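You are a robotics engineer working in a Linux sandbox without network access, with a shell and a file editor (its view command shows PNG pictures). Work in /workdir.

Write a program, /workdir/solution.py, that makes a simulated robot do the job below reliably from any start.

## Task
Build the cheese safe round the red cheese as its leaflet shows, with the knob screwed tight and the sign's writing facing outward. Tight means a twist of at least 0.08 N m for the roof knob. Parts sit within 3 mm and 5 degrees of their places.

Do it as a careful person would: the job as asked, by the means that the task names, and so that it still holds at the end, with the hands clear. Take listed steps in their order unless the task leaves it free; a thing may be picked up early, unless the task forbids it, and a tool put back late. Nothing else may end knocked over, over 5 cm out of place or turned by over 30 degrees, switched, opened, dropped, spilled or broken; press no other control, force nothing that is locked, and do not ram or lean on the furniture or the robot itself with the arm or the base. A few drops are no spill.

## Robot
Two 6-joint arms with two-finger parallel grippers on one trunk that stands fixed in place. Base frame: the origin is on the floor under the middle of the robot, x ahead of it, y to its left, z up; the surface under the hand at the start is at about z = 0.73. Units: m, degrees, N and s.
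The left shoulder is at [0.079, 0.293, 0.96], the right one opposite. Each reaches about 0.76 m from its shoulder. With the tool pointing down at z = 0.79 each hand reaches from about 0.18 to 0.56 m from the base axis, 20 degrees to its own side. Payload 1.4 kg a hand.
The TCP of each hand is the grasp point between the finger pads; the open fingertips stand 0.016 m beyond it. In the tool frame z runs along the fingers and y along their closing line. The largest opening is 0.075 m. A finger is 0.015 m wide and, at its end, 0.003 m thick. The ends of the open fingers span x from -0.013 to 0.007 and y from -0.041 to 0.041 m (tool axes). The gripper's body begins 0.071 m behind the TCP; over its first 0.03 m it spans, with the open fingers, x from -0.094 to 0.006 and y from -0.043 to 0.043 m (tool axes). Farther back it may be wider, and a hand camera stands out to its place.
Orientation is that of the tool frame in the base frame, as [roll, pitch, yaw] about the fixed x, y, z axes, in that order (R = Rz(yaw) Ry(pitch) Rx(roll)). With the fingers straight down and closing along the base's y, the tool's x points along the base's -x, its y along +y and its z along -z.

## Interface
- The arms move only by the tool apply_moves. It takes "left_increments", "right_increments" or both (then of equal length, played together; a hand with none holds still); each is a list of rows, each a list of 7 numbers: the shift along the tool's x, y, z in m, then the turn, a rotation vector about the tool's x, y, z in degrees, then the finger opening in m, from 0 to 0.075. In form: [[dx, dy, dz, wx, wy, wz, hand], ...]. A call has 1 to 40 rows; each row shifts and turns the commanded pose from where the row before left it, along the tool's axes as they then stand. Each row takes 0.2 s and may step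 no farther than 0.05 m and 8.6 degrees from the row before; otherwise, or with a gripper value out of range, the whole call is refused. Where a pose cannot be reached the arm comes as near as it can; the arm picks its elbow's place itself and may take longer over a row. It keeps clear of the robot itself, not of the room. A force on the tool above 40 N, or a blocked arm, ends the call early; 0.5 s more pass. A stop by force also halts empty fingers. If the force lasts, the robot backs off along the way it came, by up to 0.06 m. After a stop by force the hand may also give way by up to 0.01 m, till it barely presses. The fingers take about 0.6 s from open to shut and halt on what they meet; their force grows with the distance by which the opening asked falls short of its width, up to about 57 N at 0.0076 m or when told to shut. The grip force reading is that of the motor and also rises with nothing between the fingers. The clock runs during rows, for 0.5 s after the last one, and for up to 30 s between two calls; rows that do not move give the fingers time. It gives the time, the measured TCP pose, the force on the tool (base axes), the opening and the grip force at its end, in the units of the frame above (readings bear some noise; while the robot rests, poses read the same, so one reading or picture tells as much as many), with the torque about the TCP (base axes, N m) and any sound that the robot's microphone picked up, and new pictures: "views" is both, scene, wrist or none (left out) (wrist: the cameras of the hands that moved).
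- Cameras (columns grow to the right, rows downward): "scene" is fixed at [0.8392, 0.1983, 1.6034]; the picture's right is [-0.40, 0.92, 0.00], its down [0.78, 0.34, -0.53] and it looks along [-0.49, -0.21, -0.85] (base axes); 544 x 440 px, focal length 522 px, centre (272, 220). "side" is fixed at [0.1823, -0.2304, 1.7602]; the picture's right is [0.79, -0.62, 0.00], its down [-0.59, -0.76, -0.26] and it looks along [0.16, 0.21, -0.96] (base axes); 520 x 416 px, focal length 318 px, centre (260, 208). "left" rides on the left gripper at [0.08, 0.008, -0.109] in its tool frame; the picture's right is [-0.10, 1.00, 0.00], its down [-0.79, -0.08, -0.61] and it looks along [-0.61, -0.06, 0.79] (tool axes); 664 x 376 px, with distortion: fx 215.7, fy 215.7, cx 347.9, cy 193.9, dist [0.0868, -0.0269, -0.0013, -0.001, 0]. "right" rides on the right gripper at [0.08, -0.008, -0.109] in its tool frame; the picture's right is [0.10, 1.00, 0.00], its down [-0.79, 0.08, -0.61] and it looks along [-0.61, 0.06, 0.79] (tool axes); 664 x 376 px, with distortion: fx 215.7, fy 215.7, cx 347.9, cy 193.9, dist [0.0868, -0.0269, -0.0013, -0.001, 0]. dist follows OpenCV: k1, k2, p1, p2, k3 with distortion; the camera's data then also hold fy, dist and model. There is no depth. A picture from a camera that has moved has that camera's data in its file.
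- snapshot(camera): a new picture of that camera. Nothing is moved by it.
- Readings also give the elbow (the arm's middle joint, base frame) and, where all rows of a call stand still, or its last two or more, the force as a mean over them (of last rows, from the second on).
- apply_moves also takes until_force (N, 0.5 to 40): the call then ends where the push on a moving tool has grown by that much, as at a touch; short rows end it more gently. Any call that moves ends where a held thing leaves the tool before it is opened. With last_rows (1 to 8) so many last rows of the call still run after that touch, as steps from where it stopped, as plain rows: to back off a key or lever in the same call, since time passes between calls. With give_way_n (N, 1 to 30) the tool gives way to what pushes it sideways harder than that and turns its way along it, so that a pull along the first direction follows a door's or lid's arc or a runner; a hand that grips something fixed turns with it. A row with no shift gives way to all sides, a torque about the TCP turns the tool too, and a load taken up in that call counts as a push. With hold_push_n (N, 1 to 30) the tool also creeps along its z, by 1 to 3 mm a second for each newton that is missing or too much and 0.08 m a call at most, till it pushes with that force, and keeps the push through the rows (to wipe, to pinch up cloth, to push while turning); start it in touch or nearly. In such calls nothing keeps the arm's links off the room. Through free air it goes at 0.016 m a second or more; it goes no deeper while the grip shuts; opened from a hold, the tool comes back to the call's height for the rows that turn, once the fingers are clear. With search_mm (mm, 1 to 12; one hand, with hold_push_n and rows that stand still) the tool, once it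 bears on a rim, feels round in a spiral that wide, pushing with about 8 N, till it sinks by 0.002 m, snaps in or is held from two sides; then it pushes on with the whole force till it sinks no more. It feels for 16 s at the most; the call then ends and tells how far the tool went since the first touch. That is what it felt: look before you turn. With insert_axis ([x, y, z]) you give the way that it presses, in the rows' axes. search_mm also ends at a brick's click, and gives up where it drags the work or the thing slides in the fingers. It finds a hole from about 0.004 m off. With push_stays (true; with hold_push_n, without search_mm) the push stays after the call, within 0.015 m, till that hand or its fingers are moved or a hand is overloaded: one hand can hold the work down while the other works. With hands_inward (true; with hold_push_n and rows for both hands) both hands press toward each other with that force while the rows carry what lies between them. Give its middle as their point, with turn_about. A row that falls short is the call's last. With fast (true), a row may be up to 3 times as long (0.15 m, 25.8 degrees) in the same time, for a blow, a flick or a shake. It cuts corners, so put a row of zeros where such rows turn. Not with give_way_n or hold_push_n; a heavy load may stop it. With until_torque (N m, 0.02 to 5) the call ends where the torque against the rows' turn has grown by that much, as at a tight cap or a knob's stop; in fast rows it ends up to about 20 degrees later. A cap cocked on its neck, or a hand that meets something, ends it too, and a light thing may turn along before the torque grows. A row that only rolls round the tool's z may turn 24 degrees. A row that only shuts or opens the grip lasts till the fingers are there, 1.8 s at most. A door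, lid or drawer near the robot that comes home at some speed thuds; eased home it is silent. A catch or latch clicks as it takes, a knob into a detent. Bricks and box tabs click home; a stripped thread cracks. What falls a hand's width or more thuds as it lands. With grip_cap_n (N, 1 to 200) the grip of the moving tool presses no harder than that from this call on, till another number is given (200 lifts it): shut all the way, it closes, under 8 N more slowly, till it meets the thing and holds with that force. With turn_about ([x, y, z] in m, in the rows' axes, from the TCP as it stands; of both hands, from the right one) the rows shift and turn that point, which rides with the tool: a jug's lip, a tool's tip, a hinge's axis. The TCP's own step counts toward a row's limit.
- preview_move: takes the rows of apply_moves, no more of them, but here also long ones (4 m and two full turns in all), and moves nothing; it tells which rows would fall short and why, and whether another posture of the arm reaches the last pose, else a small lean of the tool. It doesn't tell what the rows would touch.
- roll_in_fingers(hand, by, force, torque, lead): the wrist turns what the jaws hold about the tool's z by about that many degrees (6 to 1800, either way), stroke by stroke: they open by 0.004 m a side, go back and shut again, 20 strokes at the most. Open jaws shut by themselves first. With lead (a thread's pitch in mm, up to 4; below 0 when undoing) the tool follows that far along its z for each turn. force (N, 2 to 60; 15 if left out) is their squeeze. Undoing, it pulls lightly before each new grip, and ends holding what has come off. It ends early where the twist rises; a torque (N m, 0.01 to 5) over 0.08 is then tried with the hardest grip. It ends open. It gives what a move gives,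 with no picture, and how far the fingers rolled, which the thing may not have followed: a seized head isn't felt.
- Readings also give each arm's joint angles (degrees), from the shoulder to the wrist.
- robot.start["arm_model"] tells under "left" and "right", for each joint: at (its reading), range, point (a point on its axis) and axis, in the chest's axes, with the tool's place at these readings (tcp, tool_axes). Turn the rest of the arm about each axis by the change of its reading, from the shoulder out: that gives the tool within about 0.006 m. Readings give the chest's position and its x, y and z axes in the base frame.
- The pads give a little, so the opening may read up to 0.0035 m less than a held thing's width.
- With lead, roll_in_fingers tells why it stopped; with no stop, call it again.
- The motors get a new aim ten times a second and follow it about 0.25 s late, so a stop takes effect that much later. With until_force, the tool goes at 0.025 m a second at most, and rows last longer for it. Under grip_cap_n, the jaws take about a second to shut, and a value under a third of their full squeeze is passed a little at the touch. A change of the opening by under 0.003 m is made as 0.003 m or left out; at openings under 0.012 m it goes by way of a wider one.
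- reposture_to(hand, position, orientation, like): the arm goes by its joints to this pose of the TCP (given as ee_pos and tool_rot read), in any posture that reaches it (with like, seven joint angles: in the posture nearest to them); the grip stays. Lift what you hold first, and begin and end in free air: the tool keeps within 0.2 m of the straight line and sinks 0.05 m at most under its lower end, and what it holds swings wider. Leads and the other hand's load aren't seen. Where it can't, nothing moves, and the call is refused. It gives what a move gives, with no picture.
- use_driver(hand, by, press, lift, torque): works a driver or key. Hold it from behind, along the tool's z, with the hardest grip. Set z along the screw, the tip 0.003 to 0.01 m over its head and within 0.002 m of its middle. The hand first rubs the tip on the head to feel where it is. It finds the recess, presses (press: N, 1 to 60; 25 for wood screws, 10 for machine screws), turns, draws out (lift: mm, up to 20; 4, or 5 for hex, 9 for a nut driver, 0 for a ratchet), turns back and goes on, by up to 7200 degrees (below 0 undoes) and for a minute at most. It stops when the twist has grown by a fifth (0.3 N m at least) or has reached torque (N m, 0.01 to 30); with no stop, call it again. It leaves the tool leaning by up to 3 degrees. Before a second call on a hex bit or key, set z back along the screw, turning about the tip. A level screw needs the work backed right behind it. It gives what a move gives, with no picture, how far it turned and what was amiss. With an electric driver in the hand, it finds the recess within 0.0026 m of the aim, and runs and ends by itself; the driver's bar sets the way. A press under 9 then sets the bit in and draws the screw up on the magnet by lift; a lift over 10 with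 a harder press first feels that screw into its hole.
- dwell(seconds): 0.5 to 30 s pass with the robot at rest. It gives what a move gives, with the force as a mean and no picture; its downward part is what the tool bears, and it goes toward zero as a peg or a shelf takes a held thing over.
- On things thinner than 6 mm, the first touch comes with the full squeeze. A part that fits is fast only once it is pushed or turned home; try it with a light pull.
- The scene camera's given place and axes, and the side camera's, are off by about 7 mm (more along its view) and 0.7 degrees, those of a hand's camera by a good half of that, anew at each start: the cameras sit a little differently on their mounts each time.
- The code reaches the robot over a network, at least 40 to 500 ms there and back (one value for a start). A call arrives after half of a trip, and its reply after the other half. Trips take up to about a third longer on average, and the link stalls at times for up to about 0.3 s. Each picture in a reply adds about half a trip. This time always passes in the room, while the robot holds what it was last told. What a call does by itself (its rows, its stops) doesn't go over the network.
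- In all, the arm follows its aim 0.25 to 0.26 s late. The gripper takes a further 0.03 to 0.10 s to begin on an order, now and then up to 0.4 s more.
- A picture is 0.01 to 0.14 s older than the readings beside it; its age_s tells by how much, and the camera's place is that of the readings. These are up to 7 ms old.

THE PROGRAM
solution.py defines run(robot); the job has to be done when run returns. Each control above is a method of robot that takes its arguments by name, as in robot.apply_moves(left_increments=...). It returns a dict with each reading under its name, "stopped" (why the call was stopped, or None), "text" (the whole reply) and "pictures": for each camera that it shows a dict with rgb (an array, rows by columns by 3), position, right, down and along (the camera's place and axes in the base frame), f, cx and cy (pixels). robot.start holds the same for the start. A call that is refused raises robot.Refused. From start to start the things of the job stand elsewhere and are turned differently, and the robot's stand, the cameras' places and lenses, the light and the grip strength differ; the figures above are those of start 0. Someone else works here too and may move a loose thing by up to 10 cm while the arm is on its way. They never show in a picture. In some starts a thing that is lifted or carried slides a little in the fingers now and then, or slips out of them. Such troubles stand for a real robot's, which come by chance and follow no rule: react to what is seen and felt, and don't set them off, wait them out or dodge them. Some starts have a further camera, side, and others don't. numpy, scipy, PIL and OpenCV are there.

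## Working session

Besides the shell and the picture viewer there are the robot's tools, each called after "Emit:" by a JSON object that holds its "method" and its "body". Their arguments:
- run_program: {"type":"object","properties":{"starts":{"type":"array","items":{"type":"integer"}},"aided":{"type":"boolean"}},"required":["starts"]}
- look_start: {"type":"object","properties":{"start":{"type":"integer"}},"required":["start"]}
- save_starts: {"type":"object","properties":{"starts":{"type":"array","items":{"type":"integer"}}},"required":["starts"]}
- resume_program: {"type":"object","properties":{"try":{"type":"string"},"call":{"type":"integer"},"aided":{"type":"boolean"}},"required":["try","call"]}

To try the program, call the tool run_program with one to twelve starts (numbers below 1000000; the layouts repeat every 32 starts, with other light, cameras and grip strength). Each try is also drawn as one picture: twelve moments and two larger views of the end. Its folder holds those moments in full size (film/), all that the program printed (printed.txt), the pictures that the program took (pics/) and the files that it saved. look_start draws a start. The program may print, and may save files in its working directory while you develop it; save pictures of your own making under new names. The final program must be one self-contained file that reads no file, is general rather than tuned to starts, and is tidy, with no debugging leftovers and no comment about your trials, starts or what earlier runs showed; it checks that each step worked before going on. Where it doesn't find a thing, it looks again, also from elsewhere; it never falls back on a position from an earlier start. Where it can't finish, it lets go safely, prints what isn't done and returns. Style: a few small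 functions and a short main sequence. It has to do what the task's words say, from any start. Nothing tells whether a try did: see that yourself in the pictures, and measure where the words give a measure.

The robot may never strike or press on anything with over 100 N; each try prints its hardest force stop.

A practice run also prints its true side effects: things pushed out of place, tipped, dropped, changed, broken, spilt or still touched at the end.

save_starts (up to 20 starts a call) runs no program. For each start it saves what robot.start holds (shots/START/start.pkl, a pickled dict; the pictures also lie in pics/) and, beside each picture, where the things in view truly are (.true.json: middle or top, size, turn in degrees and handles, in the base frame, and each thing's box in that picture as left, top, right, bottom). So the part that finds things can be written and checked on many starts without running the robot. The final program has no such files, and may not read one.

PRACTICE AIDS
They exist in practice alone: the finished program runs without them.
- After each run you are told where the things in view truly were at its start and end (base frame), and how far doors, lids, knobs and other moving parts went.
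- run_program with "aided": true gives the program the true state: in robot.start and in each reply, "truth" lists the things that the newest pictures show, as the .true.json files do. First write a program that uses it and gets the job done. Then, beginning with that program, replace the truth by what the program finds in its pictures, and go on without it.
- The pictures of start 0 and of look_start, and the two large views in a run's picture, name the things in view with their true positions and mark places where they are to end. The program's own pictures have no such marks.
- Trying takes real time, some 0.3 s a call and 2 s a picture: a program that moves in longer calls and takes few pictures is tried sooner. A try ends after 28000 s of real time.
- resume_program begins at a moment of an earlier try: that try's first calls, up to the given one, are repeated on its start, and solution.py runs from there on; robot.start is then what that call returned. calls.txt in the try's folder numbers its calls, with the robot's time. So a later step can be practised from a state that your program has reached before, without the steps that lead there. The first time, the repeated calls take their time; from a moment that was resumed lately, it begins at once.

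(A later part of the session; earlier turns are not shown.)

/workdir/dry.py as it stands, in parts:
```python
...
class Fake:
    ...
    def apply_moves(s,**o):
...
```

Emit:
{"method": "run_program", "body": {"starts": [129,131,133,135,137,139,141,144,147,152,156,159], "aided": true}}

```text
start 129: the program ran to its end; ended at 1333 s after 676 calls; force stops 0; side effects: none; picture: runs/037_start129/film.png
truly, at the start (base frame, m): corner post middle [0.605, 0.285, 0.802], turned -90.0 degrees; corner post middle [0.605, 0.227, 0.802], turned 0.0 degrees; corner post middle [0.605, 0.169, 0.802], turned -90.0 degrees; corner post middle [0.605, 0.111, 0.802], turned 180.0 degrees; fly screen middle [0.365, 0.23, 0.79], turned -90.0 degrees; fly screen middle [0.411, 0.23, 0.79], turned -90.0 degrees; fly screen middle [0.457, 0.23, 0.79], turned -90.0 degrees; fly screen middle [0.503, 0.23, 0.79], turned -90.0 degrees; cheese dish middle [0.392, -0.197, 0.75], turned 30.0 degrees; waxed cheese truckle middle [0.369, -0.301, 0.761], turned 21.0 degrees; cheese safe roof middle [0.565, -0.24, 0.763], turned -90.0 degrees; slate sign middle [0.36, 0.095, 0.765], turned -90.0 degrees; roof knob middle [0.409, 0.143, 0.755], turned 79.0 degrees; cheese safe base middle [0.524, -0.022, 0.754], turned -90.0 degrees; green work board middle [0.49, -0.01, 0.745], turned -90.0 degrees
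truly, at the end (base frame, m): corner post middle [0.534, 0.111, 0.808], turned 180.0 degrees; corner post middle [0.408, -0.011, 0.808], turned 0.0 degrees; corner post middle [0.41, 0.113, 0.808], turned -90.0 degrees; corner post middle [0.532, -0.013, 0.808], turned 90.0 degrees; fly screen middle [0.409, 0.051, 0.811], turned -91.0 degrees; fly screen middle [0.472, 0.112, 0.811], turned -1.0 degrees; fly screen middle [0.47, -0.012, 0.811], turned -1.0 degrees; fly screen middle [0.533, 0.049, 0.811], turned -91.0 degrees; cheese dish middle [0.472, 0.049, 0.774], turned 23.0 degrees; waxed cheese truckle middle [0.472, 0.05, 0.789], turned 24.0 degrees; cheese safe roof middle [0.471, 0.05, 0.871], turned -92.0 degrees; slate sign middle [0.383, 0.05, 0.771], turned -90.0 degrees; roof knob middle [0.471, 0.05, 0.886], turned -128.0 degrees; cheese safe base middle [0.461, 0.05, 0.754], turned -90.0 degrees; green work board middle [0.49, -0.01, 0.745], turned -90.0 degrees; cheese safe leaflet middle [0.785, -0.062, 0.863], turned -91.0 degrees
Trouble: the cheese is not seated.

start 131: the program ran to its end; ended at 1201 s after 614 calls; force stops 0; side effects: none; picture: runs/037_start131/film.png
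truly, at the start (base frame, m): corner post middle [0.605, 0.235, 0.802], turned -90.0 degrees; corner post middle [0.605, 0.177, 0.802], turned 0.0 degrees; corner post middle [0.605, 0.119, 0.802], turned -90.0 degrees; corner post middle [0.605, 0.061, 0.802], turned -180.0 degrees; fly screen middle [0.365, 0.18, 0.79], turned -90.0 degrees; fly screen middle [0.411, 0.18, 0.79], turned -90.0 degrees; fly screen middle [0.457, 0.18, 0.79], turned -90.0 degrees; fly screen middle [0.503, 0.18, 0.79], turned -90.0 degrees; cheese dish middle [0.39, -0.225, 0.75], turned -90.0 degrees; waxed cheese truckle middle [0.394, -0.383, 0.761], turned 86.0 degrees; cheese safe roof middle [0.565, -0.29, 0.763], turned -90.0 degrees; slate sign middle [0.36, 0.045, 0.765], turned -90.0 degrees; roof knob middle [0.33, -0.016, 0.755], turned 119.0 degrees; green work board middle [0.49, -0.06, 0.745], turned -90.0 degrees; cheese safe base middle [0.525, -0.072, 0.754], turned -90.0 degrees
truly, at the end (base frame, m): corner post middle [0.534, 0.062, 0.808], turned 180.0 degrees; corner post middle [0.409, -0.061, 0.808], turned 0.0 degrees; corner post middle [0.41, 0.063, 0.808], turned -90.0 degrees; corner post middle [0.533, -0.062, 0.808], turned 90.0 degrees; fly screen middle [0.409, 0.002, 0.811], turned -91.0 degrees; fly screen middle [0.472, 0.063, 0.811], turned -1.0 degrees; fly screen middle [0.47, -0.061, 0.811], turned -1.0 degrees; fly screen middle [0.533, 0.0, 0.811], turned -91.0 degrees; cheese dish middle [0.472, 0.0, 0.774], turned -95.0 degrees; waxed cheese truckle middle [0.471, 0.0, 0.789], turned 92.0 degrees; cheese safe roof middle [0.471, 0.001, 0.871], turned -91.0 degrees; slate sign middle [0.382, 0.001, 0.771], turned -90.0 degrees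; roof knob middle [0.471, 0.001, 0.886], turned 117.0 degrees; cheese safe base middle [0.461, 0.001, 0.754], turned -90.0 degrees; green work board middle [0.49, -0.06, 0.745], turned -90.0 degrees

start 133: the program ran to its end; ended at 1241 s after 625 calls; force stops 0; side effects: none; picture: runs/037_start133/film.png
truly, at the start (base frame, m): corner post middle [0.605, 0.335, 0.802], turned -90.0 degrees; corner post middle [0.605, 0.277, 0.802], turned 0.0 degrees; corner post middle [0.605, 0.219, 0.802], turned -90.0 degrees; corner post middle [0.605, 0.161, 0.802], turned 180.0 degrees; fly screen middle [0.365, 0.28, 0.79], turned -90.0 degrees; fly screen middle [0.411, 0.28, 0.79], turned -90.0 degrees; fly screen middle [0.457, 0.28, 0.79], turned -90.0 degrees; fly screen middle [0.503, 0.28, 0.79], turned -90.0 degrees; cheese dish middle [0.401, -0.114, 0.75], turned 77.0 degrees; waxed cheese truckle middle [0.365, -0.32, 0.751], turned -85.0 degrees; cheese safe roof middle [0.565, -0.19, 0.763], turned -90.0 degrees; slate sign middle [0.36, 0.145, 0.765], turned -90.0 degrees; roof knob middle [0.358, -0.018, 0.755], turned -23.0 degrees; cheese safe base middle [0.524, 0.028, 0.754], turned -90.0 degrees; green work board middle [0.49, 0.04, 0.745], turned -90.0 degrees
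truly, at the end (base frame, m): corner post middle [0.534, 0.161, 0.808], turned -180.0 degrees; corner post middle [0.409, 0.038, 0.808], turned 0.0 degrees; corner post middle [0.41, 0.162, 0.808], turned -90.0 degrees; corner post middle [0.533, 0.037, 0.808], turned 90.0 degrees; fly screen middle [0.409, 0.1, 0.811], turned -91.0 degrees; fly screen middle [0.472, 0.161, 0.811], turned -1.0 degrees; fly screen middle [0.471, 0.037, 0.811], turned -1.0 degrees; fly screen middle [0.534, 0.099, 0.811], turned -91.0 degrees; cheese dish middle [0.472, 0.099, 0.774], turned 77.0 degrees; waxed cheese truckle middle [0.472, 0.099, 0.789], turned -80.0 degrees; cheese safe roof middle [0.472, 0.099, 0.871], turned -91.0 degrees; slate sign middle [0.383, 0.099, 0.771], turned -90.0 degrees; roof knob middle [0.472, 0.099, 0.886], turned -25.0 degrees; cheese safe base middle [0.461, 0.1, 0.754], turned -90.0 degrees; green work board middle [0.49, 0.04, 0.745], turned -90.0 degrees; cheese safe leaflet middle [0.773, -0.014, 0.863], turned -90.0 degrees

start 135: the program ran to its end; ended at 1197 s after 603 calls; force stops 0; side effects: none; picture: runs/037_start135/film.png
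truly, at the start (base frame, m): corner post middle [0.605, 0.285, 0.802], turned -90.0 degrees; corner post middle [0.605, 0.227, 0.802], turned 0.0 degrees; corner post middle [0.605, 0.169, 0.802], turned -90.0 degrees; corner post middle [0.605, 0.111, 0.802], turned -180.0 degrees; fly screen middle [0.365, 0.23, 0.79], turned -90.0 degrees; fly screen middle [0.411, 0.23, 0.79], turned -90.0 degrees; fly screen middle [0.457, 0.23, 0.79], turned -90.0 degrees; fly screen middle [0.503, 0.23, 0.79], turned -90.0 degrees; cheese dish middle [0.39, -0.175, 0.75], turned -90.0 degrees; waxed cheese truckle middle [0.366, -0.322, 0.761], turned 6.0 degrees; cheese safe roof middle [0.565, -0.24, 0.763], turned -90.0 degrees; slate sign middle [0.36, 0.095, 0.765], turned -90.0 degrees; roof knob middle [0.329, -0.098, 0.755], turned 20.0 degrees; cheese safe base middle [0.524, -0.022, 0.754], turned -90.0 degrees; green work board middle [0.49, -0.01, 0.745], turned -90.0 degrees
truly, at the end (base frame, m): corner post middle [0.534, 0.114, 0.808], turned -180.0 degrees; corner post middle [0.409, -0.01, 0.808], turned 0.0 degrees; corner post middle [0.41, 0.114, 0.808], turned -91.0 degrees; corner post middle [0.533, -0.01, 0.808], turned 90.0 degrees; fly screen middle [0.409, 0.052, 0.811], turned -91.0 degrees; fly screen middle [0.472, 0.114, 0.811], turned -1.0 degrees; fly screen middle [0.471, -0.01, 0.811], turned -1.0 degrees; fly screen middle [0.533, 0.051, 0.811], turned -91.0 degrees; cheese dish middle [0.472, 0.051, 0.774], turned -90.0 degrees; waxed cheese truckle middle [0.472, 0.051, 0.789], turned 9.0 degrees; cheese safe roof middle [0.471, 0.052, 0.871], turned -91.0 degrees; slate sign middle [0.382, 0.052, 0.771], turned -90.0 degrees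; roof knob middle [0.471, 0.052, 0.886], turned 24.0 degrees; cheese safe base middle [0.461, 0.052, 0.754], turned -90.0 degrees; green work board middle [0.49, -0.01, 0.745], turned -90.0 degrees

start 137: the program ran to its end; ended at 1357 s after 656 calls; force stops 0; side effects: none; picture: runs/037_start137/film.png
truly, at the start (base frame, m): corner post middle [0.605, 0.235, 0.802], turned -90.0 degrees; corner post middle [0.605, 0.177, 0.802], turned 0.0 degrees; corner post middle [0.605, 0.119, 0.802], turned -90.0 degrees; corner post middle [0.605, 0.061, 0.802], turned -180.0 degrees; fly screen middle [0.365, 0.18, 0.79], turned -90.0 degrees; fly screen middle [0.411, 0.18, 0.79], turned -90.0 degrees; fly screen middle [0.457, 0.18, 0.79], turned -90.0 degrees; fly screen middle [0.503, 0.18, 0.79], turned -90.0 degrees; cheese dish middle [0.377, -0.168, 0.75], turned 98.0 degrees; waxed cheese truckle middle [0.387, -0.41, 0.756], turned -24.0 degrees; cheese safe roof middle [0.565, -0.29, 0.763], turned -90.0 degrees; slate sign middle [0.36, 0.045, 0.765], turned -90.0 degrees; roof knob middle [0.419, 0.093, 0.755], turned -90.0 degrees; cheese safe base middle [0.525, -0.072, 0.754], turned -90.0 degrees; green work board middle [0.49, -0.06, 0.745], turned -90.0 degrees
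truly, at the end (base frame, m): corner post middle [0.534, 0.061, 0.808], turned 180.0 degrees; corner post middle [0.408, -0.061, 0.808], turned -1.0 degrees; corner post middle [0.41, 0.063, 0.808], turned -91.0 degrees; corner post middle [0.532, -0.063, 0.808], turned 89.0 degrees; fly screen middle [0.409, 0.002, 0.811], turned -91.0 degrees; fly screen middle [0.473, 0.062, 0.811], turned -2.0 degrees; fly screen middle [0.469, -0.062, 0.811], turned -1.0 degrees; fly screen middle [0.533, -0.001, 0.811], turned -91.0 degrees; cheese dish middle [0.472, 0.0, 0.774], turned 93.0 degrees; waxed cheese truckle middle [0.472, 0.0, 0.789], turned 9.0 degrees; cheese safe roof middle [0.471, 0.0, 0.871], turned -92.0 degrees; slate sign middle [0.383, 0.001, 0.771], turned -91.0 degrees; roof knob middle [0.471, 0.0, 0.886], turned -115.0 degrees; cheese safe base middle [0.46, 0.001, 0.754], turned -91.0 degrees; green work board middle [0.49, -0.06, 0.745], turned -90.0 degrees
Trouble: the knob is not where it was.

start 139: the program ran to its end; ended at 1396 s after 694 calls; force stops 0; side effects: none; picture: runs/037_start139/film.png
truly, at the start (base frame, m): corner post middle [0.605, 0.235, 0.802], turned -90.0 degrees; corner post middle [0.605, 0.177, 0.802], turned 0.0 degrees; corner post middle [0.605, 0.119, 0.802], turned -90.0 degrees; corner post middle [0.605, 0.061, 0.802], turned -180.0 degrees; fly screen middle [0.365, 0.18, 0.79], turned -90.0 degrees; fly screen middle [0.411, 0.18, 0.79], turned -90.0 degrees; fly screen middle [0.457, 0.18, 0.79], turned -90.0 degrees; fly screen middle [0.503, 0.18, 0.79], turned -90.0 degrees; cheese dish middle [0.378, -0.238, 0.75], turned -4.0 degrees; waxed cheese truckle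 middle [0.411, -0.422, 0.751], turned 4.0 degrees; cheese safe roof middle [0.565, -0.29, 0.763], turned -90.0 degrees; slate sign middle [0.36, 0.045, 0.765], turned -90.0 degrees; roof knob middle [0.397, 0.092, 0.755], turned -170.0 degrees; cheese safe base middle [0.525, -0.072, 0.754], turned -90.0 degrees; green work board middle [0.49, -0.06, 0.745], turned -90.0 degrees
truly, at the end (base frame, m): corner post middle [0.534, 0.061, 0.808], turned 179.0 degrees; corner post middle [0.408, -0.06, 0.808], turned -1.0 degrees; corner post middle [0.41, 0.064, 0.808], turned -91.0 degrees; corner post middle [0.532, -0.063, 0.808], turned 89.0 degrees; fly screen middle [0.409, 0.002, 0.811], turned -92.0 degrees; fly screen middle [0.473, 0.062, 0.811], turned -2.0 degrees; fly screen middle [0.469, -0.061, 0.811], turned -1.0 degrees; fly screen middle [0.533, -0.001, 0.811], turned -92.0 degrees; cheese dish middle [0.472, -0.001, 0.774], turned -10.0 degrees; waxed cheese truckle middle [0.47, 0.0, 0.789], turned 5.0 degrees; cheese safe roof middle [0.471, 0.0, 0.871], turned -91.0 degrees; slate sign middle [0.382, 0.001, 0.771], turned -90.0 degrees; roof knob middle [0.471, 0.0, 0.886], turned -147.0 degrees; cheese safe base middle [0.46, 0.0, 0.754], turned -91.0 degrees; green work board middle [0.49, -0.06, 0.745], turned -90.0 degrees
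Trouble: the fingertip does not go into the socket.
Trouble: the cheese is not seated.

start 141: the program ran to its end; ended at 1266 s after 656 calls; force stops 0; side effects: none; picture: runs/037_start141/film.png
truly, at the start (base frame, m): corner post middle [0.555, 0.235, 0.802], turned -90.0 degrees; corner post middle [0.555, 0.177, 0.802], turned 0.0 degrees; corner post middle [0.555, 0.119, 0.802], turned -90.0 degrees; corner post middle [0.555, 0.061, 0.802], turned -180.0 degrees; fly screen middle [0.315, 0.18, 0.79], turned -90.0 degrees; fly screen middle [0.361, 0.18, 0.79], turned -90.0 degrees; fly screen middle [0.407, 0.18, 0.79], turned -90.0 degrees; fly screen middle [0.453, 0.18, 0.79], turned -90.0 degrees; cheese dish middle [0.34, -0.225, 0.75], turned -90.0 degrees; waxed cheese truckle middle [0.284, -0.405, 0.757], turned 2.0 degrees; cheese safe roof middle [0.515, -0.29, 0.763], turned -90.0 degrees; slate sign middle [0.31, 0.045, 0.765], turned -90.0 degrees; roof knob middle [0.263, 0.067, 0.745], turned -80.0 degrees; cheese safe base middle [0.474, -0.072, 0.754], turned -90.0 degrees; green work board middle [0.44, -0.06, 0.745], turned -90.0 degrees
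truly, at the end (base frame, m): corner post middle [0.507, 0.033, 0.808], turned -179.0 degrees; corner post middle [0.384, -0.092, 0.808], turned 1.0 degrees; corner post middle [0.383, 0.032, 0.808], turned -89.0 degrees; corner post middle [0.508, -0.091, 0.808], turned 91.0 degrees; fly screen middle [0.384, -0.029, 0.811], turned -90.0 degrees; fly screen middle [0.446, 0.032, 0.811], turned 0.0 degrees; fly screen middle [0.446, -0.092, 0.811], turned 0.0 degrees; fly screen middle [0.508, -0.03, 0.811], turned -90.0 degrees; cheese dish middle [0.447, -0.031, 0.774], turned -85.0 degrees; waxed cheese truckle middle [0.446, -0.03, 0.789], turned 2.0 degrees; cheese safe roof middle [0.446, -0.03, 0.871], turned -91.0 degrees; slate sign middle [0.357, -0.031, 0.771], turned -89.0 degrees; roof knob middle [0.446, -0.03, 0.886], turned -50.0 degrees; cheese safe base middle [0.435, -0.03, 0.754], turned -89.0 degrees; green work board middle [0.44, -0.06, 0.745], turned -90.0 degrees

start 144: the program ran to its end; ended at 1257 s after 626 calls; force stops 0; side effects: none; picture: runs/037_start144/film.png
truly, at the start (base frame, m): corner post middle [0.605, 0.185, 0.802], turned -90.0 degrees; corner post middle [0.605, 0.127, 0.802], turned 0.0 degrees; corner post middle [0.605, 0.069, 0.802], turned -90.0 degrees; corner post middle [0.605, 0.011, 0.802], turned -180.0 degrees; fly screen middle [0.365, 0.13, 0.79], turned -90.0 degrees; fly screen middle [0.411, 0.13, 0.79], turned -90.0 degrees; fly screen middle [0.457, 0.13, 0.79], turned -90.0 degrees; fly screen middle [0.503, 0.13, 0.79], turned -90.0 degrees; cheese dish middle [0.39, -0.275, 0.75], turned -90.0 degrees; waxed cheese truckle middle [0.45, -0.47, 0.751],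 turned -62.0 degrees; cheese safe roof middle [0.565, -0.34, 0.763], turned -90.0 degrees; slate sign middle [0.36, -0.005, 0.765], turned -90.0 degrees; roof knob middle [0.314, -0.038, 0.745], turned -130.0 degrees; cheese safe base middle [0.525, -0.122, 0.754], turned -90.0 degrees; green work board middle [0.49, -0.11, 0.745], turned -90.0 degrees
truly, at the end (base frame, m): corner post middle [0.541, 0.004, 0.808], turned 180.0 degrees; corner post middle [0.415, -0.118, 0.808], turned 0.0 degrees; corner post middle [0.417, 0.006, 0.808], turned -91.0 degrees; corner post middle [0.539, -0.12, 0.808], turned 89.0 degrees; fly screen middle [0.416, -0.055, 0.811], turned -92.0 degrees; fly screen middle [0.48, 0.005, 0.811], turned -1.0 degrees; fly screen middle [0.477, -0.119, 0.811], turned -2.0 degrees; fly screen middle [0.54, -0.059, 0.811], turned -91.0 degrees; cheese dish middle [0.479, -0.058, 0.774], turned -97.0 degrees; waxed cheese truckle middle [0.477, -0.058, 0.789], turned -63.0 degrees; cheese safe roof middle [0.478, -0.057, 0.871], turned -91.0 degrees; slate sign middle [0.389, -0.056, 0.771], turned -91.0 degrees; roof knob middle [0.478, -0.057, 0.886], turned -106.0 degrees; cheese safe base middle [0.468, -0.057, 0.754], turned -91.0 degrees; green work board middle [0.49, -0.11, 0.745], turned -90.0 degrees

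start 147: the program ran to its end; ended at 1658 s after 678 calls; force stops 0; side effects: none; picture: runs/037_start147/film.png
truly, at the start (base frame, m): corner post middle [0.605, 0.235, 0.802], turned -90.0 degrees; corner post middle [0.605, 0.177, 0.802], turned 0.0 degrees; corner post middle [0.605, 0.119, 0.802], turned -90.0 degrees; corner post middle [0.605, 0.061, 0.802], turned 180.0 degrees; fly screen middle [0.365, 0.18, 0.79], turned -90.0 degrees; fly screen middle [0.411, 0.18, 0.79], turned -90.0 degrees; fly screen middle [0.457, 0.18, 0.79], turned -90.0 degrees; fly screen middle [0.503, 0.18, 0.79], turned -90.0 degrees; cheese dish middle [0.419, -0.234, 0.75], turned 116.0 degrees; waxed cheese truckle middle [0.409, -0.355, 0.761], turned 77.0 degrees; cheese safe roof middle [0.565, -0.29, 0.763], turned -90.0 degrees; slate sign middle [0.36, 0.045, 0.765], turned -90.0 degrees; roof knob middle [0.316, 0.13, 0.745], turned 90.0 degrees; green work board middle [0.49, -0.06, 0.745], turned -90.0 degrees; cheese safe base middle [0.524, -0.072, 0.754], turned -90.0 degrees
truly, at the end (base frame, m): corner post middle [0.534, 0.062, 0.808], turned 180.0 degrees; corner post middle [0.409, -0.061, 0.808], turned 0.0 degrees; corner post middle [0.41, 0.063, 0.808], turned -90.0 degrees; corner post middle [0.533, -0.062, 0.808], turned 90.0 degrees; fly screen middle [0.409, 0.002, 0.811], turned -91.0 degrees; fly screen middle [0.472, 0.062, 0.811], turned -1.0 degrees; fly screen middle [0.47, -0.061, 0.811], turned -1.0 degrees; fly screen middle [0.533, -0.001, 0.811], turned -91.0 degrees; cheese dish middle [0.472, -0.001, 0.774], turned 112.0 degrees; waxed cheese truckle middle [0.473, -0.001, 0.789], turned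 83.0 degrees; cheese safe roof middle [0.471, 0.0, 0.871], turned -91.0 degrees; slate sign middle [0.383, 0.0, 0.771], turned -90.0 degrees; roof knob middle [0.471, 0.0, 0.886], turned 91.0 degrees; cheese safe base middle [0.461, 0.0, 0.754], turned -90.0 degrees; green work board middle [0.49, -0.06, 0.745], turned -90.0 degrees

start 152: the program ran to its end; ended at 1279 s after 626 calls; force stops 0; side effects: none; picture: runs/037_start152/film.png
truly, at the start (base frame, m): corner post middle [0.505, 0.185, 0.802], turned -90.0 degrees; corner post middle [0.505, 0.127, 0.802], turned 0.0 degrees; corner post middle [0.505, 0.069, 0.802], turned -90.0 degrees; corner post middle [0.505, 0.011, 0.802], turned -180.0 degrees; fly screen middle [0.265, 0.13, 0.79], turned -90.0 degrees; fly screen middle [0.311, 0.13, 0.79], turned -90.0 degrees; fly screen middle [0.357, 0.13, 0.79], turned -90.0 degrees; fly screen middle [0.403, 0.13, 0.79], turned -90.0 degrees; cheese dish middle [0.29, -0.275, 0.75], turned -90.0 degrees; waxed cheese truckle middle [0.317, -0.48, 0.751], turned -168.0 degrees; cheese safe roof middle [0.465, -0.34, 0.763], turned -90.0 degrees; slate sign middle [0.26, -0.005, 0.765], turned -90.0 degrees; roof knob middle [0.228, -0.117, 0.755], turned 102.0 degrees; cheese safe base middle [0.425, -0.122, 0.754], turned -90.0 degrees; green work board middle [0.39, -0.11, 0.745], turned -90.0 degrees; red napkin middle [0.615, 0.398, 0.747], its own corners [[0.594, 0.502, 0.731], [0.522, 0.385, 0.735], [0.606, 0.254, 0.756], [0.717, 0.454, 0.731]], 35% lying open
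truly, at the end (base frame, m): corner post middle [0.498, -0.061, 0.808], turned -180.0 degrees; corner post middle [0.373, -0.184, 0.808], turned 0.0 degrees; corner post middle [0.374, -0.06, 0.808], turned -90.0 degrees; corner post middle [0.497, -0.185, 0.808], turned 90.0 degrees; fly screen middle [0.373, -0.121, 0.811], turned -91.0 degrees; fly screen middle [0.436, -0.06, 0.811], turned -1.0 degrees; fly screen middle [0.434, -0.184, 0.811], turned 179.0 degrees; fly screen middle [0.497, -0.123, 0.811], turned -91.0 degrees; cheese dish middle [0.437, -0.123, 0.774], turned -91.0 degrees; waxed cheese truckle middle [0.436, -0.123, 0.789], turned -164.0 degrees; cheese safe roof middle [0.435, -0.122, 0.871], turned -91.0 degrees; slate sign middle [0.346, -0.123, 0.771], turned -89.0 degrees; roof knob middle [0.435, -0.122, 0.886], turned 72.0 degrees; cheese safe base middle [0.425, -0.122, 0.754], turned -90.0 degrees; green work board middle [0.39, -0.11, 0.745], turned -90.0 degrees

start 156: the program ran to its end; ended at 1420 s after 705 calls; force stops 0; side effects: none; picture: runs/037_start156/film.png
truly, at the start (base frame, m): corner post middle [0.505, 0.185, 0.802], turned -90.0 degrees; corner post middle [0.505, 0.127, 0.802], turned 0.0 degrees; corner post middle [0.505, 0.069, 0.802], turned -90.0 degrees; corner post middle [0.505, 0.011, 0.802], turned -180.0 degrees; fly screen middle [0.265, 0.13, 0.79], turned -90.0 degrees; fly screen middle [0.311, 0.13, 0.79], turned -90.0 degrees; fly screen middle [0.357, 0.13, 0.79], turned -90.0 degrees; fly screen middle [0.403, 0.13, 0.79], turned -90.0 degrees; cheese dish middle [0.29, -0.275, 0.75], turned -90.0 degrees; waxed cheese truckle middle [0.306, -0.469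, 0.751], turned -1.0 degrees; cheese safe roof middle [0.465, -0.34, 0.763], turned -90.0 degrees; slate sign middle [0.26, -0.005, 0.765], turned -90.0 degrees; roof knob middle [0.246, -0.192, 0.755], turned 78.0 degrees; cheese safe base middle [0.425, -0.122, 0.754], turned -90.0 degrees; green work board middle [0.39, -0.11, 0.745], turned -90.0 degrees; cheese safe leaflet middle [0.707, -0.161, 0.863], turned -99.0 degrees
truly, at the end (base frame, m): corner post middle [0.498, -0.06, 0.808], turned 180.0 degrees; corner post middle [0.373, -0.184, 0.808], turned 0.0 degrees; corner post middle [0.374, -0.06, 0.808], turned -90.0 degrees; corner post middle [0.497, -0.185, 0.808], turned 89.0 degrees; fly screen middle [0.373, -0.121, 0.811], turned -91.0 degrees; fly screen middle [0.436, -0.06, 0.811], turned -1.0 degrees; fly screen middle [0.435, -0.184, 0.811], turned 179.0 degrees; fly screen middle [0.497, -0.123, 0.811], turned -91.0 degrees; cheese dish middle [0.436, -0.123, 0.774], turned -93.0 degrees; waxed cheese truckle middle [0.435, -0.123, 0.789], turned 28.0 degrees; cheese safe roof middle [0.435, -0.122, 0.871], turned -91.0 degrees; slate sign middle [0.347, -0.124, 0.775], turned -90.0 degrees; roof knob middle [0.435, -0.122, 0.886], turned 76.0 degrees; green work board middle [0.39, -0.11, 0.745], turned -90.0 degrees; cheese safe base middle [0.425, -0.122, 0.754], turned -90.0 degrees
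Trouble: the dish slipped from the fingers.
Trouble: the left arm cannot reach.

start 159: the program ran to its end; ended at 1404 s after 685 calls; force stops 0; side effects: none; picture: runs/037_start159/film.png
truly, at the start (base frame, m): corner post middle [0.605, 0.235, 0.802], turned -90.0 degrees; corner post middle [0.605, 0.177, 0.802], turned 0.0 degrees; corner post middle [0.605, 0.119, 0.802], turned -90.0 degrees; corner post middle [0.605, 0.061, 0.802], turned -180.0 degrees; fly screen middle [0.365, 0.18, 0.79], turned -90.0 degrees; fly screen middle [0.411, 0.18, 0.79], turned -90.0 degrees; fly screen middle [0.457, 0.18, 0.79], turned -90.0 degrees; fly screen middle [0.503, 0.18, 0.79], turned -90.0 degrees; cheese dish middle [0.392, -0.235, 0.75], turned -102.0 degrees; waxed cheese truckle middle [0.361, -0.346, 0.761], turned 154.0 degrees; cheese safe roof middle [0.565, -0.29, 0.763], turned -90.0 degrees; slate sign middle [0.36, 0.045, 0.765], turned -90.0 degrees; roof knob middle [0.312, -0.131, 0.744], turned -75.0 degrees; green work board middle [0.49, -0.06, 0.745], turned -90.0 degrees; cheese safe base middle [0.524, -0.072, 0.754], turned -90.0 degrees
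truly, at the end (base frame, m): corner post middle [0.534, 0.06, 0.808], turned 180.0 degrees; corner post middle [0.409, -0.063, 0.808], turned 0.0 degrees; corner post middle [0.41, 0.061, 0.808], turned -90.0 degrees; corner post middle [0.533, -0.064, 0.808], turned 90.0 degrees; fly screen middle [0.409, 0.0, 0.811], turned -91.0 degrees; fly screen middle [0.473, 0.061, 0.811], turned -1.0 degrees; fly screen middle [0.47, -0.063, 0.811], turned -1.0 degrees; fly screen middle [0.534, -0.002, 0.811], turned -91.0 degrees; cheese dish middle [0.472, -0.002, 0.774], turned -71.0 degrees; waxed cheese truckle middle [0.472, -0.001, 0.789], turned 158.0 degrees; cheese safe roof middle [0.471, -0.002, 0.871], turned -91.0 degrees; slate sign middle [0.383, -0.002, 0.771], turned -90.0 degrees; roof knob middle [0.471, -0.002, 0.886], turned 36.0 degrees; cheese safe base middle [0.461, -0.001, 0.754], turned -90.0 degrees; green work board middle [0.49, -0.06, 0.745], turned -90.0 degrees
Trouble: the cheese is not where it was.
```

```bash
cd /workdir; ./sm.sh 037_start156 | cut -c1-260; awk '/===== sign/{f=1} f{print}' runs/037_start156/dev.log | grep -v '   fit\|picture\| 1 rows {.views' | sed -n '28,140p' | cut -c1-170
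```

```text
looking round@0
dish@10 !!@24 the dish slipped from the fingers; -1 s0.9(0.4 -0.8 0.7) tb[0.8 0.4 -0.7]t0
making room@62
drawing the base near@62
cheese@62 T-8.2 1 1 s0.8(0.1 -1.5 0.2) tb[-0.4 1.2 0.2]t0
post 1@93 R3.0 14 -2 s0.8(0.4 0.7 0.0) tb[-0.1 -0.4 0.7]t0
post 2@132 R0.6 14 14 -1 s0.6(0.0 -0.0 -0.2) tb[0.2 0.4 1. ]t0
post 3@174 R0.6 -0 s0.8(0.5 0.0 0.4) tb[-0.2 -0. 0.3]t0
post 4@206 R0.5 15 14 15 15 -0 s0.7(-0.5 -0.0 -0.0) tb[0.1 -0.2 0.8]t0
screen 1@258 R-0.8 -2 s0.9(0.2 -0.0 0.0) tb[1.2 -0.6 -0. ]t0
screen 2@294 !!@310 the left arm cannot reach; -1 R-0.3 -1 s0.8(0.0 0.1 0.0) tb[0.1 0.5 -0.1]t0
screen 3@371 R0.1 -2 s0.8(-0.0 -0.0 -0.) tb[-0.6 -0.1 -0. ]t0
screen 4@406 R-1.0 -2 s0.8(0.6 0.0 -0.2) tb[-0.8 0.2 0.2]t0
roof@440 -1 s0.7(0.7 0.2 -0.0) tb[0.1 0.4 -0.5]t0
knob@467 -1 s0.7(0.9 0.2 0.3) tb[0. 0.5 -0.4]t0
screwing@498 k18.4 10 9 6 11 8 8 9 9 8 9 10 10 8 10 11 3 10 10 11 5 k15.9 8 9 9 11 7 11 10 8 8 5 3 11 8 10 9 5 8 11 6 9 k13.9 7 10 7 9 9 8 6 11 10 8 8 9 18 52 k12.6 43
sign@638 -1 R0.0 0 sNone(0. 0. 0.) tb[1.1 -1.3 4. ]t9 sNone(0. 0. 0.) tb[1.1 -1.3 4. ]t9 s0.3(-0.1 -0.0 0.0) tb[1.2 -1.3 4. ]t9
writing outward@702
clear@703
end real 1421 s cpu 169@705
[659] left 2 rows  tool [-32.76 251.94  60.78] lag [1.07 0.35 2.1 ] F [0.1 0.2 0.3] w 3.9 t 1327.5
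[659]    step [-0.53  0.44 -6.98 -0.16 -0.45  0.02] level -10
[660] left 2 rows  tool [-32.74 251.66  53.41] lag [1.08 0.04 1.32] F [-0.4 -0.2  1.5] w 3.9 t 1328.6
[660]    step [ -0.46   0.16 -14.35  -0.17  -0.52  -0.01] level -16
[661] left 3 rows  tool [-33.72 250.97  49.99] lag [ 0.18 -0.61  8.09] F [-0.5  2.2  6. ] w 3.9 t 1329.8
[661]    step [ -1.45  -0.66 -17.76  -0.36  -0.51   0.09] level -27
[661] sink [ -1.45  -0.66 -17.76  -0.36  -0.51   0.09] level -27 true-believed [0.7 0.5 0.8] yaw -90.0 tilt 1
[662] left 9 rows  tool [-32.56 250.96  49.94] lag [ 4.97 -5.34 11.1 ] F [0.2 0.1 4.9] w 3.9 t 1332.2
[662] press [-1.12 -0.49 -0.05 -0.07  0.75  0.15]
[662] tried -0.8 true-believed [0.8 0.5 0.8] yaw -90.0 tilt 1
[663] left 2 rows  tool [-32.07 250.93  50.64] lag [ 1.89 -1.25  2.89] F [0.3 0.1 2. ] w 3.9 t 1333.3
[664] left 3 rows  tool [-32.18 251.11  50.34] lag [ 1.79 -1.05  2.59] F [-0.7 -0.4  0.2] w 25.0 t 1334.7
[665] left 8 rows  tool [-32.61 251.47  92.2 ] lag [-0.39  0.38 -3.33] F [ 0.2  0.4 -1.3] w 25.0 t 1336.9
[666] search sign merit 0.95 (array([-32.96, 251.72,  13.04]), np.float64(0.5021268104492134), 'true-believed [-0.2 -0.7 -0. ] yaw -90.0 tilt 0')
[667] search sign merit 0.96 (array([-32.77, 252.14,  13.15]), np.float64(0.3601117838660705), 'true-believed [-0.4 -1.1 -0.1] yaw -90.0 tilt 0')
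[667] grip sign right [-6.  0. 42.] lean 50 head 0 -1 merit 22
[667] travel left spare 0.0 11
[668] left 11 rows  tool [-38.61 467.34 159.68] lag [ 1.34  0.21 -0.72] F [-1.3 -1.1 -2.1] w 25.0 t 1343.1
[669] left 3 rows  tool [-38.71 468.49 160.05] lag [ 1.24  1.41 -0.32] F [ 1.4 -0.1 -0.8] w 0.0 t 1344.5
[669] travel right spare 0.0 28
[670] right 28 rows  tool [-38.8  253.65 101.38] lag [0.06 1.56 5.76] F [-0.9  1.1  0.4] w 70.7 t 1351.8
[671] hover sign [ 0.01 -0.41 -0.23 -0.07  0.03 -0.42] true-believed [-0.4 -0.6  0.1] yaw -90.0 tilt 0
[672] right 6 rows  tool [-39.08 253.58  59.08] lag [-0.65  1.93  4.08] F [-3.8 -8.9  1.3] w 70.7 t 1355.1
[673] right 9 rows  tool [-38.02 250.33  53.89] lag [ 0.25 -1.16 -1.36] F [-0.5 -1.5 -0.2] w 70.7 t 1357.5
[675] right 9 rows  tool [-37.22 251.82  56.3 ] lag [ 1.53 -0.79  0.05] F [-2.4 -3.7 -0.1] w 70.7 t 1361.0
[676] right 3 rows {'grip_cap_n': 200} tool [-37.43 252.27  56.88] lag [ 1.13 -0.29  0.55] F [-0.6 -1.2  0. ] w 50.7 t 1363.0
[676] gripped sign 50.7
[678] right 6 rows  tool [-37.64 248.95  83.9 ] lag [ 0.46 -3.32 -8.03] F [-0.7 -0.6 -1.9] w 50.7 t 1365.9
[679]    follow 151 sign m 0.87 [ 0.13  0.5   0.25  0.13 -0.02  0.02] true-believed [ 0.5 -0.4 -0.3] yaw -90.0 tilt 1 0.87/72 0.87/72 0.61/52 0.65/43 0.87/72 0.41/81
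[679] travel right spare 0.0 25
[680] right 25 rows  tool [-94.01  -1.48 102.94] lag [-2.59 -1.57  0.19] F [-0.9 -0.4  0.3] w 50.7 t 1375.1
[681] right 1 rows  tool [-93.94  -0.66 100.91] lag [-1.22 -1.32 -0.28] F [-1.1 -0.1  0.3] w 50.7 t 1375.9
[682] right 9 rows  tool [-92.75   0.62  99.95] lag [-0.05 -0.07 -1.16] F [ 0.3 -0.2 -0.5] w 50.7 t 1378.3
[684]    follow 152 sign m 0.68 [-0.06  0.09  0.16 -0.27 -0.03  0.08] true-believed [-0.4  0.5 -0.5] yaw -90.0 tilt 0 0.68/125 0.68/124 0.35/107 0.53/105 0.71/93 0.71/93
[685] right 13 rows  tool [-92.67   5.61  92.75] lag [ 0.02 -1.47  1.79] F [ 0.3 -1.7  1. ] w 50.7 t 1384.9
[685]    step [ 1.23 -0.54 14.99  0.25 -0.14  0.03] level 12
[686] right 2 rows  tool [-93.4    6.34  87.76] lag [ 0.26 -1.12  1.86] F [-0.8 -0.4  0.8] w 50.7 t 1386.0
[686]    step [ 0.43  0.16 10.    0.21 -0.06  0.04] level 7
[687] right 2 rows  tool [-94.02   7.07  81.19] lag [-0.13 -0.22  0.25] F [-0.5  0.4 -0.1] w 50.7 t 1387.0
[687]    step [-0.16  0.94  3.43  0.28 -0.11  0.02] level 2
[688] right 2 rows  tool [-93.44   7.65  78.26] lag [0.38 1.01 2.46] F [-1.   0.6  1.9] w 50.7 t 1388.1
[688]    step [ 0.63  1.74  0.52  0.57 -0.37 -0.01] level -3
[689] right 2 rows  tool [-92.75   7.91  77.67] lag [1.02 1.32 6.98] F [0.  1.1 6.7] w 50.7 t 1389.1
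[689]    step [ 1.78  1.85 -0.01  0.39 -0.97 -0.17] level -8
[689] sink [ 1.78  1.85 -0.01  0.39 -0.97 -0.17] level -8 true-believed [-0.3  0.8  0. ] yaw -90.0 tilt 1
[689] rim 0.0
[690] right 16 rows  tool [-92.71   0.27  84.13] lag [0.01 0.29 0.22] F [ 3.6  1.9 -1.6] w 50.7 t 1392.9
[690]    step [ 1.33  1.08  6.39  0.22 -0.26 -0.09] level 5
[691] right 2 rows  tool [-92.27  -0.25  80.52] lag [1.48 0.46 1.76] F [-0.5  0.2  1.6] w 50.7 t 1394.0
[691]    step [ 1.86  0.6   2.79  0.27 -0.38 -0.12] level 0
[692] right 2 rows  tool [-94.02  -0.32  74.99] lag [1.08 0.82 1.17] F [-0.1  0.3  2. ] w 50.7 t 1395.0
[692]    step [ 0.03  0.51 -2.75  0.22 -0.28  0.  ] level -5
[693] right 2 rows  tool [-93.57  -1.03  69.55] lag [1.52 0.14 0.79] F [-0.4  0.1  0.9] w 50.7 t 1396.0
[693]    step [ 0.49 -0.22 -8.19  0.23 -0.29 -0.2 ] level -10
[694] right 2 rows  tool [-93.15  -0.26  62.91] lag [1.97 0.94 1.22] F [-0.1 -0.3  1.5] w 50.7 t 1397.1
[694]    step [  1.08   0.62 -14.81   0.32  -0.51  -0.15] level -17
[695] right 3 rows  tool [-92.23  -0.59  61.47] lag [ 2.89  0.54 10.4 ] F [-8.8 -2.1 15.7] w 50.7 t 1398.3
[695]    step [  2.96   0.   -16.13  -0.06  -1.78  -0.16] level -27
[695] sink [  2.96   0.   -16.13  -0.06  -1.78  -0.16] level -27 true-believed [-1.1  1.5  0.2] yaw -90.0 tilt 1
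[696] right 10 rows  tool [-92.28  -0.49  61.83] lag [11.08  6.09 12.74] F [-2.8 -0.9  6.9] w 50.7 t 1401.0
[696] press [ 2.28  0.08  0.28 -0.09 -0.94 -0.02]
[697] right 2 rows  tool [-92.17  -0.5   61.73] lag [11.18  6.1  12.5 ] F [-3.1 -0.9  6.4] w 50.7 t 1402.0
[697] press [ 2.38  0.08  0.06 -0.09 -0.94 -0.02]
[697] tried 0.1 true-believed [-0.9  1.4 -0. ] yaw -90.0 tilt 0
[698] right 2 rows  tool [-92.61   0.37  62.73] lag [1.97 2.39 3.61] F [-0.6 -0.7  3.1] w 50.7 t 1403.1
[699] right 3 rows  tool [-93.22  -0.84  62.  ] lag [1.37 1.19 2.81] F [ 0.  -1.  -0.3] w 71.8 t 1404.6
[700] right 8 rows  tool [-93.41  -1.81 104.54] lag [-0.17 -0.93 -2.56] F [ 0.8 -0.4 -2.2] w 71.8 t 1406.9
[702] settled sign None [0. 0. 0. 0. 0. 0.] true-believed [ 1.1 -1.3  4. ] yaw -90.0 tilt 9
[702] settled sign None [0. 0. 0. 0. 0. 0.] true-believed [ 1.1 -1.3  4. ] yaw -90.0 tilt 9
[702] settled sign 0.3892426851326813 [-0.13 -0.03  0.05 -0.01  0.    0.08] true-believed [ 1.2 -1.3  4. ] yaw -90.0 tilt 9
[702] ===== writing outward call 702 real 1415
[703] read 1.0 3.6203883
[703] ===== clear
[703] travel left spare 0.0 10
[704] left 10 rows  tool [-138.93  261.27  237.38] lag [ 1.2   1.48 -2.52] F [-3.   3.5 -3.2] w 74.6 t 1414.9
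[704] travel right spare 0.0 19
[705] right 19 rows  tool [-141.   -201.93  242.34] lag [-1.12 -1.26  2.25] F [1.1 0.3 2.7] w 74.9 t 1420.2
[705] ===== end real 1421 s cpu 169
```

```bash
cd /workdir && awk '/^\[70[0-3]\]/' runs/037_start156/dev.log | cut -c1-150; python3 pv.py 037_start156 152 154 155 156 -c 2
```

```text
[700] right 8 rows  tool [-93.41  -1.81 104.54] lag [-0.17 -0.93 -2.56] F [ 0.8 -0.4 -2.2] w 71.8 t 1406.9
[701] right 1 rows {'views': 'wrist'} tool [-93.4   -1.81 104.54] lag [-0.17 -0.93 -2.56] F [ 0.3 -0.1 -1.6] w 71.8 t 1407.7
[701] picture 154 right
[701]    fit 154 look m 0.65 n 557 [-0.4   0.11  0.76 -0.16 -0.16  0.05]
[701]    fit 154 look m 0.65 n 558 [-0.44  0.08  0.76 -0.17 -0.15  0.05]
[701]    fit 154 refit:base m 0.55 n 592 [ 0.01  0.07  0.   -0.    0.    0.21]
[702] left 1 rows {'views': 'wrist'} tool [-39.8  468.87 159.94] lag [ 0.14  1.71 -0.42] F [ 0.3  0.5 -0.2] w 0.0 t 1409.7
[702] picture 155 left
[702]    fit 155 look m 0.78 n 491 [-0.73 -0.57  0.17 -0.09  0.09 -0.04]
[702]    fit 155 watch m 0.65 n 352 [ 0.47 -0.68  0.13 -0.03 -0.2  -0.3 ]
[702]    fit 154 refit:sign m 0.14 n 116 [-0.16 -0.34 -0.04 -0.05 -0.01  0.09]
[702] settled sign None [0. 0. 0. 0. 0. 0.] true-believed [ 1.1 -1.3  4. ] yaw -90.0 tilt 9
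[702]    fit 154 refit:sign m 0.08 n 93 [-0.07 -0.28 -0.14 -0.06 -0.01  0.01]
[702] settled sign None [0. 0. 0. 0. 0. 0.] true-believed [ 1.1 -1.3  4. ] yaw -90.0 tilt 9
[702]    fit 155 refit:sign m 0.39 n 24 [-0.13 -0.03  0.05 -0.01  0.    0.08]
[702] settled sign 0.3892426851326813 [-0.13 -0.03  0.05 -0.01  0.    0.08] true-believed [ 1.2 -1.3  4. ] yaw -90.0 tilt 9
[702] ===== writing outward call 702 real 1415
[703] right 1 rows {'views': 'wrist'} tool [-94.02  -1.15 104.12] lag [-0.07 -0.83 -2.46] F [ 0.  -0.2 -2.1] w 71.8 t 1411.2
[703] picture 156 right
[703]    fit 156 look m 0.60 n 619 [ 0.02 -0.02  0.05 -0.01  0.    0.06]
[703]    fit 156 look m 0.60 n 619 [ 0.01 -0.02  0.05 -0.01  0.    0.06]
[703] read 1.0 3.6203883
[703] ===== clear
[703] travel left spare 0.0 10
```

View /workdir/v/a.png

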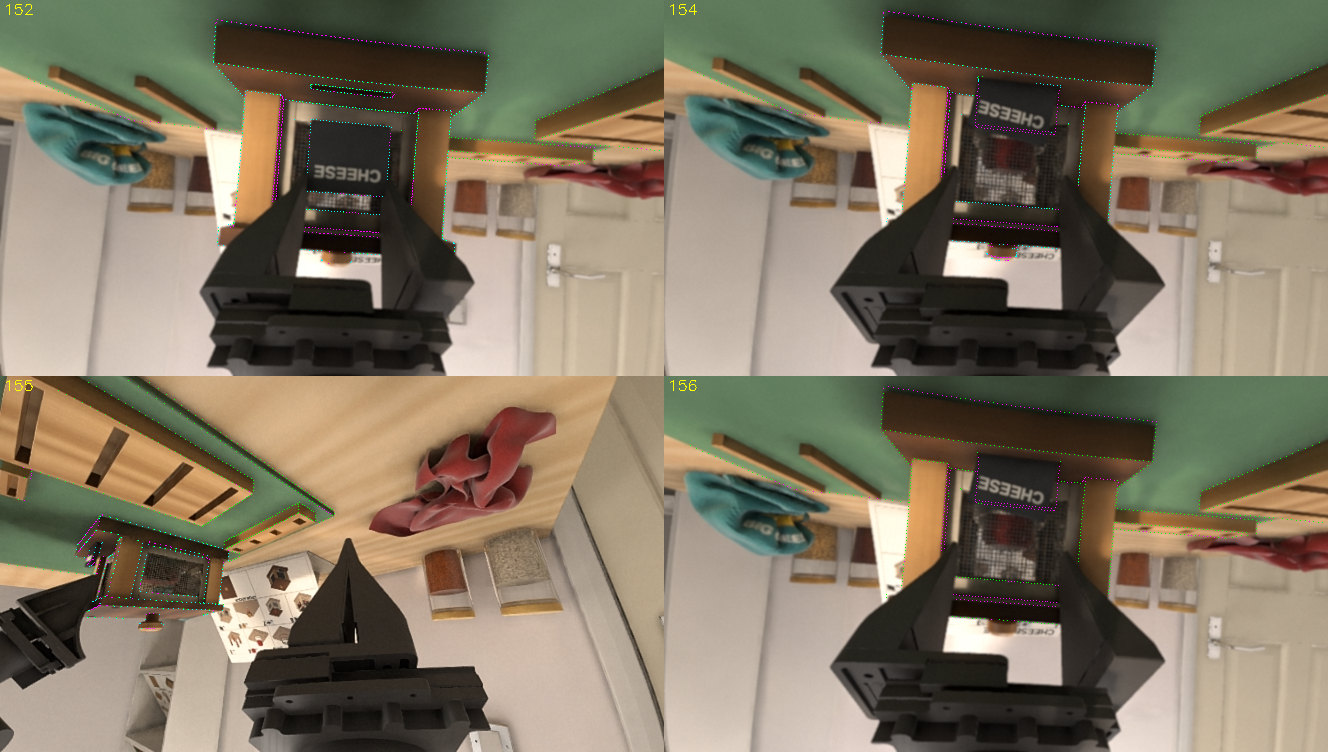

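```bash
cd /workdir && sed -n '696,703p' runs/037_start156/calls.txt | cut -c1-400; cat > solution.py <<'E'
import numpy as np
def t(r):
    s=[x for x in r['truth'] if 'sign' in x['name']]
    print(np.round(r['right_ee_pos'],4),r['right_tool_rot'],r['right_grip_width'],r['right_contact_force'],r['right_moment'],s and (s[0]['centre'],s[0]['tilt']))
def run(robot):
    t(robot.start)
    t(robot.apply_moves(right_increments=[[0,0,0,0,0,0,0]],views='wrist'))
    t(robot.apply_moves(right_increments=[[0,0,0,0,0,0,.0717]]*3,views='wrist'))
    for k in range(6): t(robot.apply_moves(right_increments=[[.0058,0,-.0048,0,0,0,.0717]],views='wrist'))
E
```

```text
696 1401.0 s apply_moves
697 1402.0 s apply_moves
698 1403.1 s apply_moves
699 1404.6 s apply_moves
700 1406.9 s apply_moves
701 1407.7 s apply_moves
702 1409.7 s apply_moves
703 1411.2 s apply_moves
```

Emit:
{"method": "resume_program", "body": {"try": "037_start156", "call": 698, "aided": true}}

```text
start 156: the program ran to its end; ended at 1411 s after 8 calls; force stops 0; side effects: none; picture: runs/038_start156/film.png
truly, at the start (base frame, m): corner post middle [0.505, 0.185, 0.802], turned -90.0 degrees; corner post middle [0.505, 0.127, 0.802], turned 0.0 degrees; corner post middle [0.505, 0.069, 0.802], turned -90.0 degrees; corner post middle [0.505, 0.011, 0.802], turned -180.0 degrees; fly screen middle [0.265, 0.13, 0.79], turned -90.0 degrees; fly screen middle [0.311, 0.13, 0.79], turned -90.0 degrees; fly screen middle [0.357, 0.13, 0.79], turned -90.0 degrees; fly screen middle [0.403, 0.13, 0.79], turned -90.0 degrees; cheese dish middle [0.29, -0.275, 0.75], turned -90.0 degrees; waxed cheese truckle middle [0.306, -0.469, 0.751], turned -1.0 degrees; cheese safe roof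 middle [0.465, -0.34, 0.763], turned -90.0 degrees; slate sign middle [0.26, -0.005, 0.765], turned -90.0 degrees; roof knob middle [0.246, -0.192, 0.755], turned 78.0 degrees; cheese safe base middle [0.425, -0.122, 0.754], turned -90.0 degrees; green work board middle [0.39, -0.11, 0.745], turned -90.0 degrees; cheese safe leaflet middle [0.707, -0.161, 0.863], turned -99.0 degrees
truly, at the end (base frame, m): corner post middle [0.498, -0.06, 0.808], turned 180.0 degrees; corner post middle [0.373, -0.184, 0.808], turned 0.0 degrees; corner post middle [0.374, -0.06, 0.808], turned -90.0 degrees; corner post middle [0.497, -0.185, 0.808], turned 89.0 degrees; fly screen middle [0.373, -0.121, 0.811], turned -91.0 degrees; fly screen middle [0.436, -0.06, 0.811], turned -1.0 degrees; fly screen middle [0.435, -0.184, 0.811], turned 179.0 degrees; fly screen middle [0.497, -0.123, 0.811], turned -91.0 degrees; cheese dish middle [0.436, -0.123, 0.774], turned -93.0 degrees; waxed cheese truckle middle [0.435, -0.123, 0.789], turned 28.0 degrees; cheese safe roof middle [0.435, -0.122, 0.871], turned -91.0 degrees; slate sign middle [0.347, -0.124, 0.775], turned -90.0 degrees; roof knob middle [0.435, -0.122, 0.886], turned 76.0 degrees; green work board middle [0.39, -0.11, 0.745], turned -90.0 degrees; cheese safe base middle [0.425, -0.122, 0.754], turned -90.0 degrees; red napkin middle [0.615, 0.398, 0.747], its own corners [[0.594, 0.502, 0.731], [0.522, 0.385, 0.735], [0.606, 0.254, 0.756], [0.717, 0.454, 0.731]], 35% lying open
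[ 0.338  -0.1131  0.795 ] [170.3, 50.6, 169.8] 0.0507 [-0.5, 0.6, 3.5] [-0.07, 0.12, -0.02] ([0.347, -0.121, 0.771], 0)
[ 0.3382 -0.1133  0.7951] [170.2, 50.5, 169.7] 0.0507 [-0.4, -1.4, 1.5] [-0.06, 0.1, -0.01] ([0.347, -0.121, 0.771], 0)
[ 0.3375 -0.1142  0.7943] [170.7, 50.3, 170.1] 0.0718 [0.4, -1.1, 1.5] [0.06, -0.01, 0.01] ([0.347, -0.124, 0.775], 9)
[ 0.3305 -0.1158  0.7911] [171.4, 50.0, 170.6] 0.0718 [-0.6, 2.0, 1.0] [-0.04, -0.01, -0.01] ([0.347, -0.124, 0.775], 9)
[ 0.3235 -0.1155  0.7888] [171.6, 49.9, 170.9] 0.0718 [0.6, -1.1, -2.4] [0.02, 0.0, 0.11] ([0.347, -0.124, 0.775], 9)
[ 0.3235 -0.1156  0.7887] [171.7, 49.8, 171.0] 0.0718 [1.1, -0.3, -0.8] [-0.03, 0.02, 0.01] ([0.347, -0.124, 0.775], 9)
[ 0.3235 -0.1156  0.7887] [171.7, 49.8, 171.0] 0.0718 [1.4, -0.1, -2.0] [0.0, 0.05, 0.02] ([0.347, -0.124, 0.775], 9)
[ 0.3234 -0.1156  0.7887] [171.7, 49.8, 171.0] 0.0718 [1.2, 0.8, -0.6] [-0.02, -0.01, 0.0] ([0.347, -0.124, 0.775], 9)
[ 0.3234 -0.1156  0.7887] [171.7, 49.8, 171.0] 0.0718 [1.1, 0.2, -0.4] [-0.01, 0.06, 0.06] ([0.347, -0.124, 0.775], 9)
```

```bash
cd /workdir && cat > solution.py <<'E'
import numpy as np
def t(r):
    s=[x for x in r['truth'] if 'sign' in x['name']]
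    print(np.round(r['right_ee_pos'],4),r['right_tool_rot'],r['right_grip_width'],r['right_grip_force'],r['right_contact_force'],s and (s[0]['centre'],s[0]['tilt']))
def run(robot):
    t(robot.start)
    for w in (.054,.058,.062,.066,.072): t(robot.apply_moves(right_increments=[[0,0,0,0,0,0,w]],views='wrist'))
E
```

```text
(no output)
```

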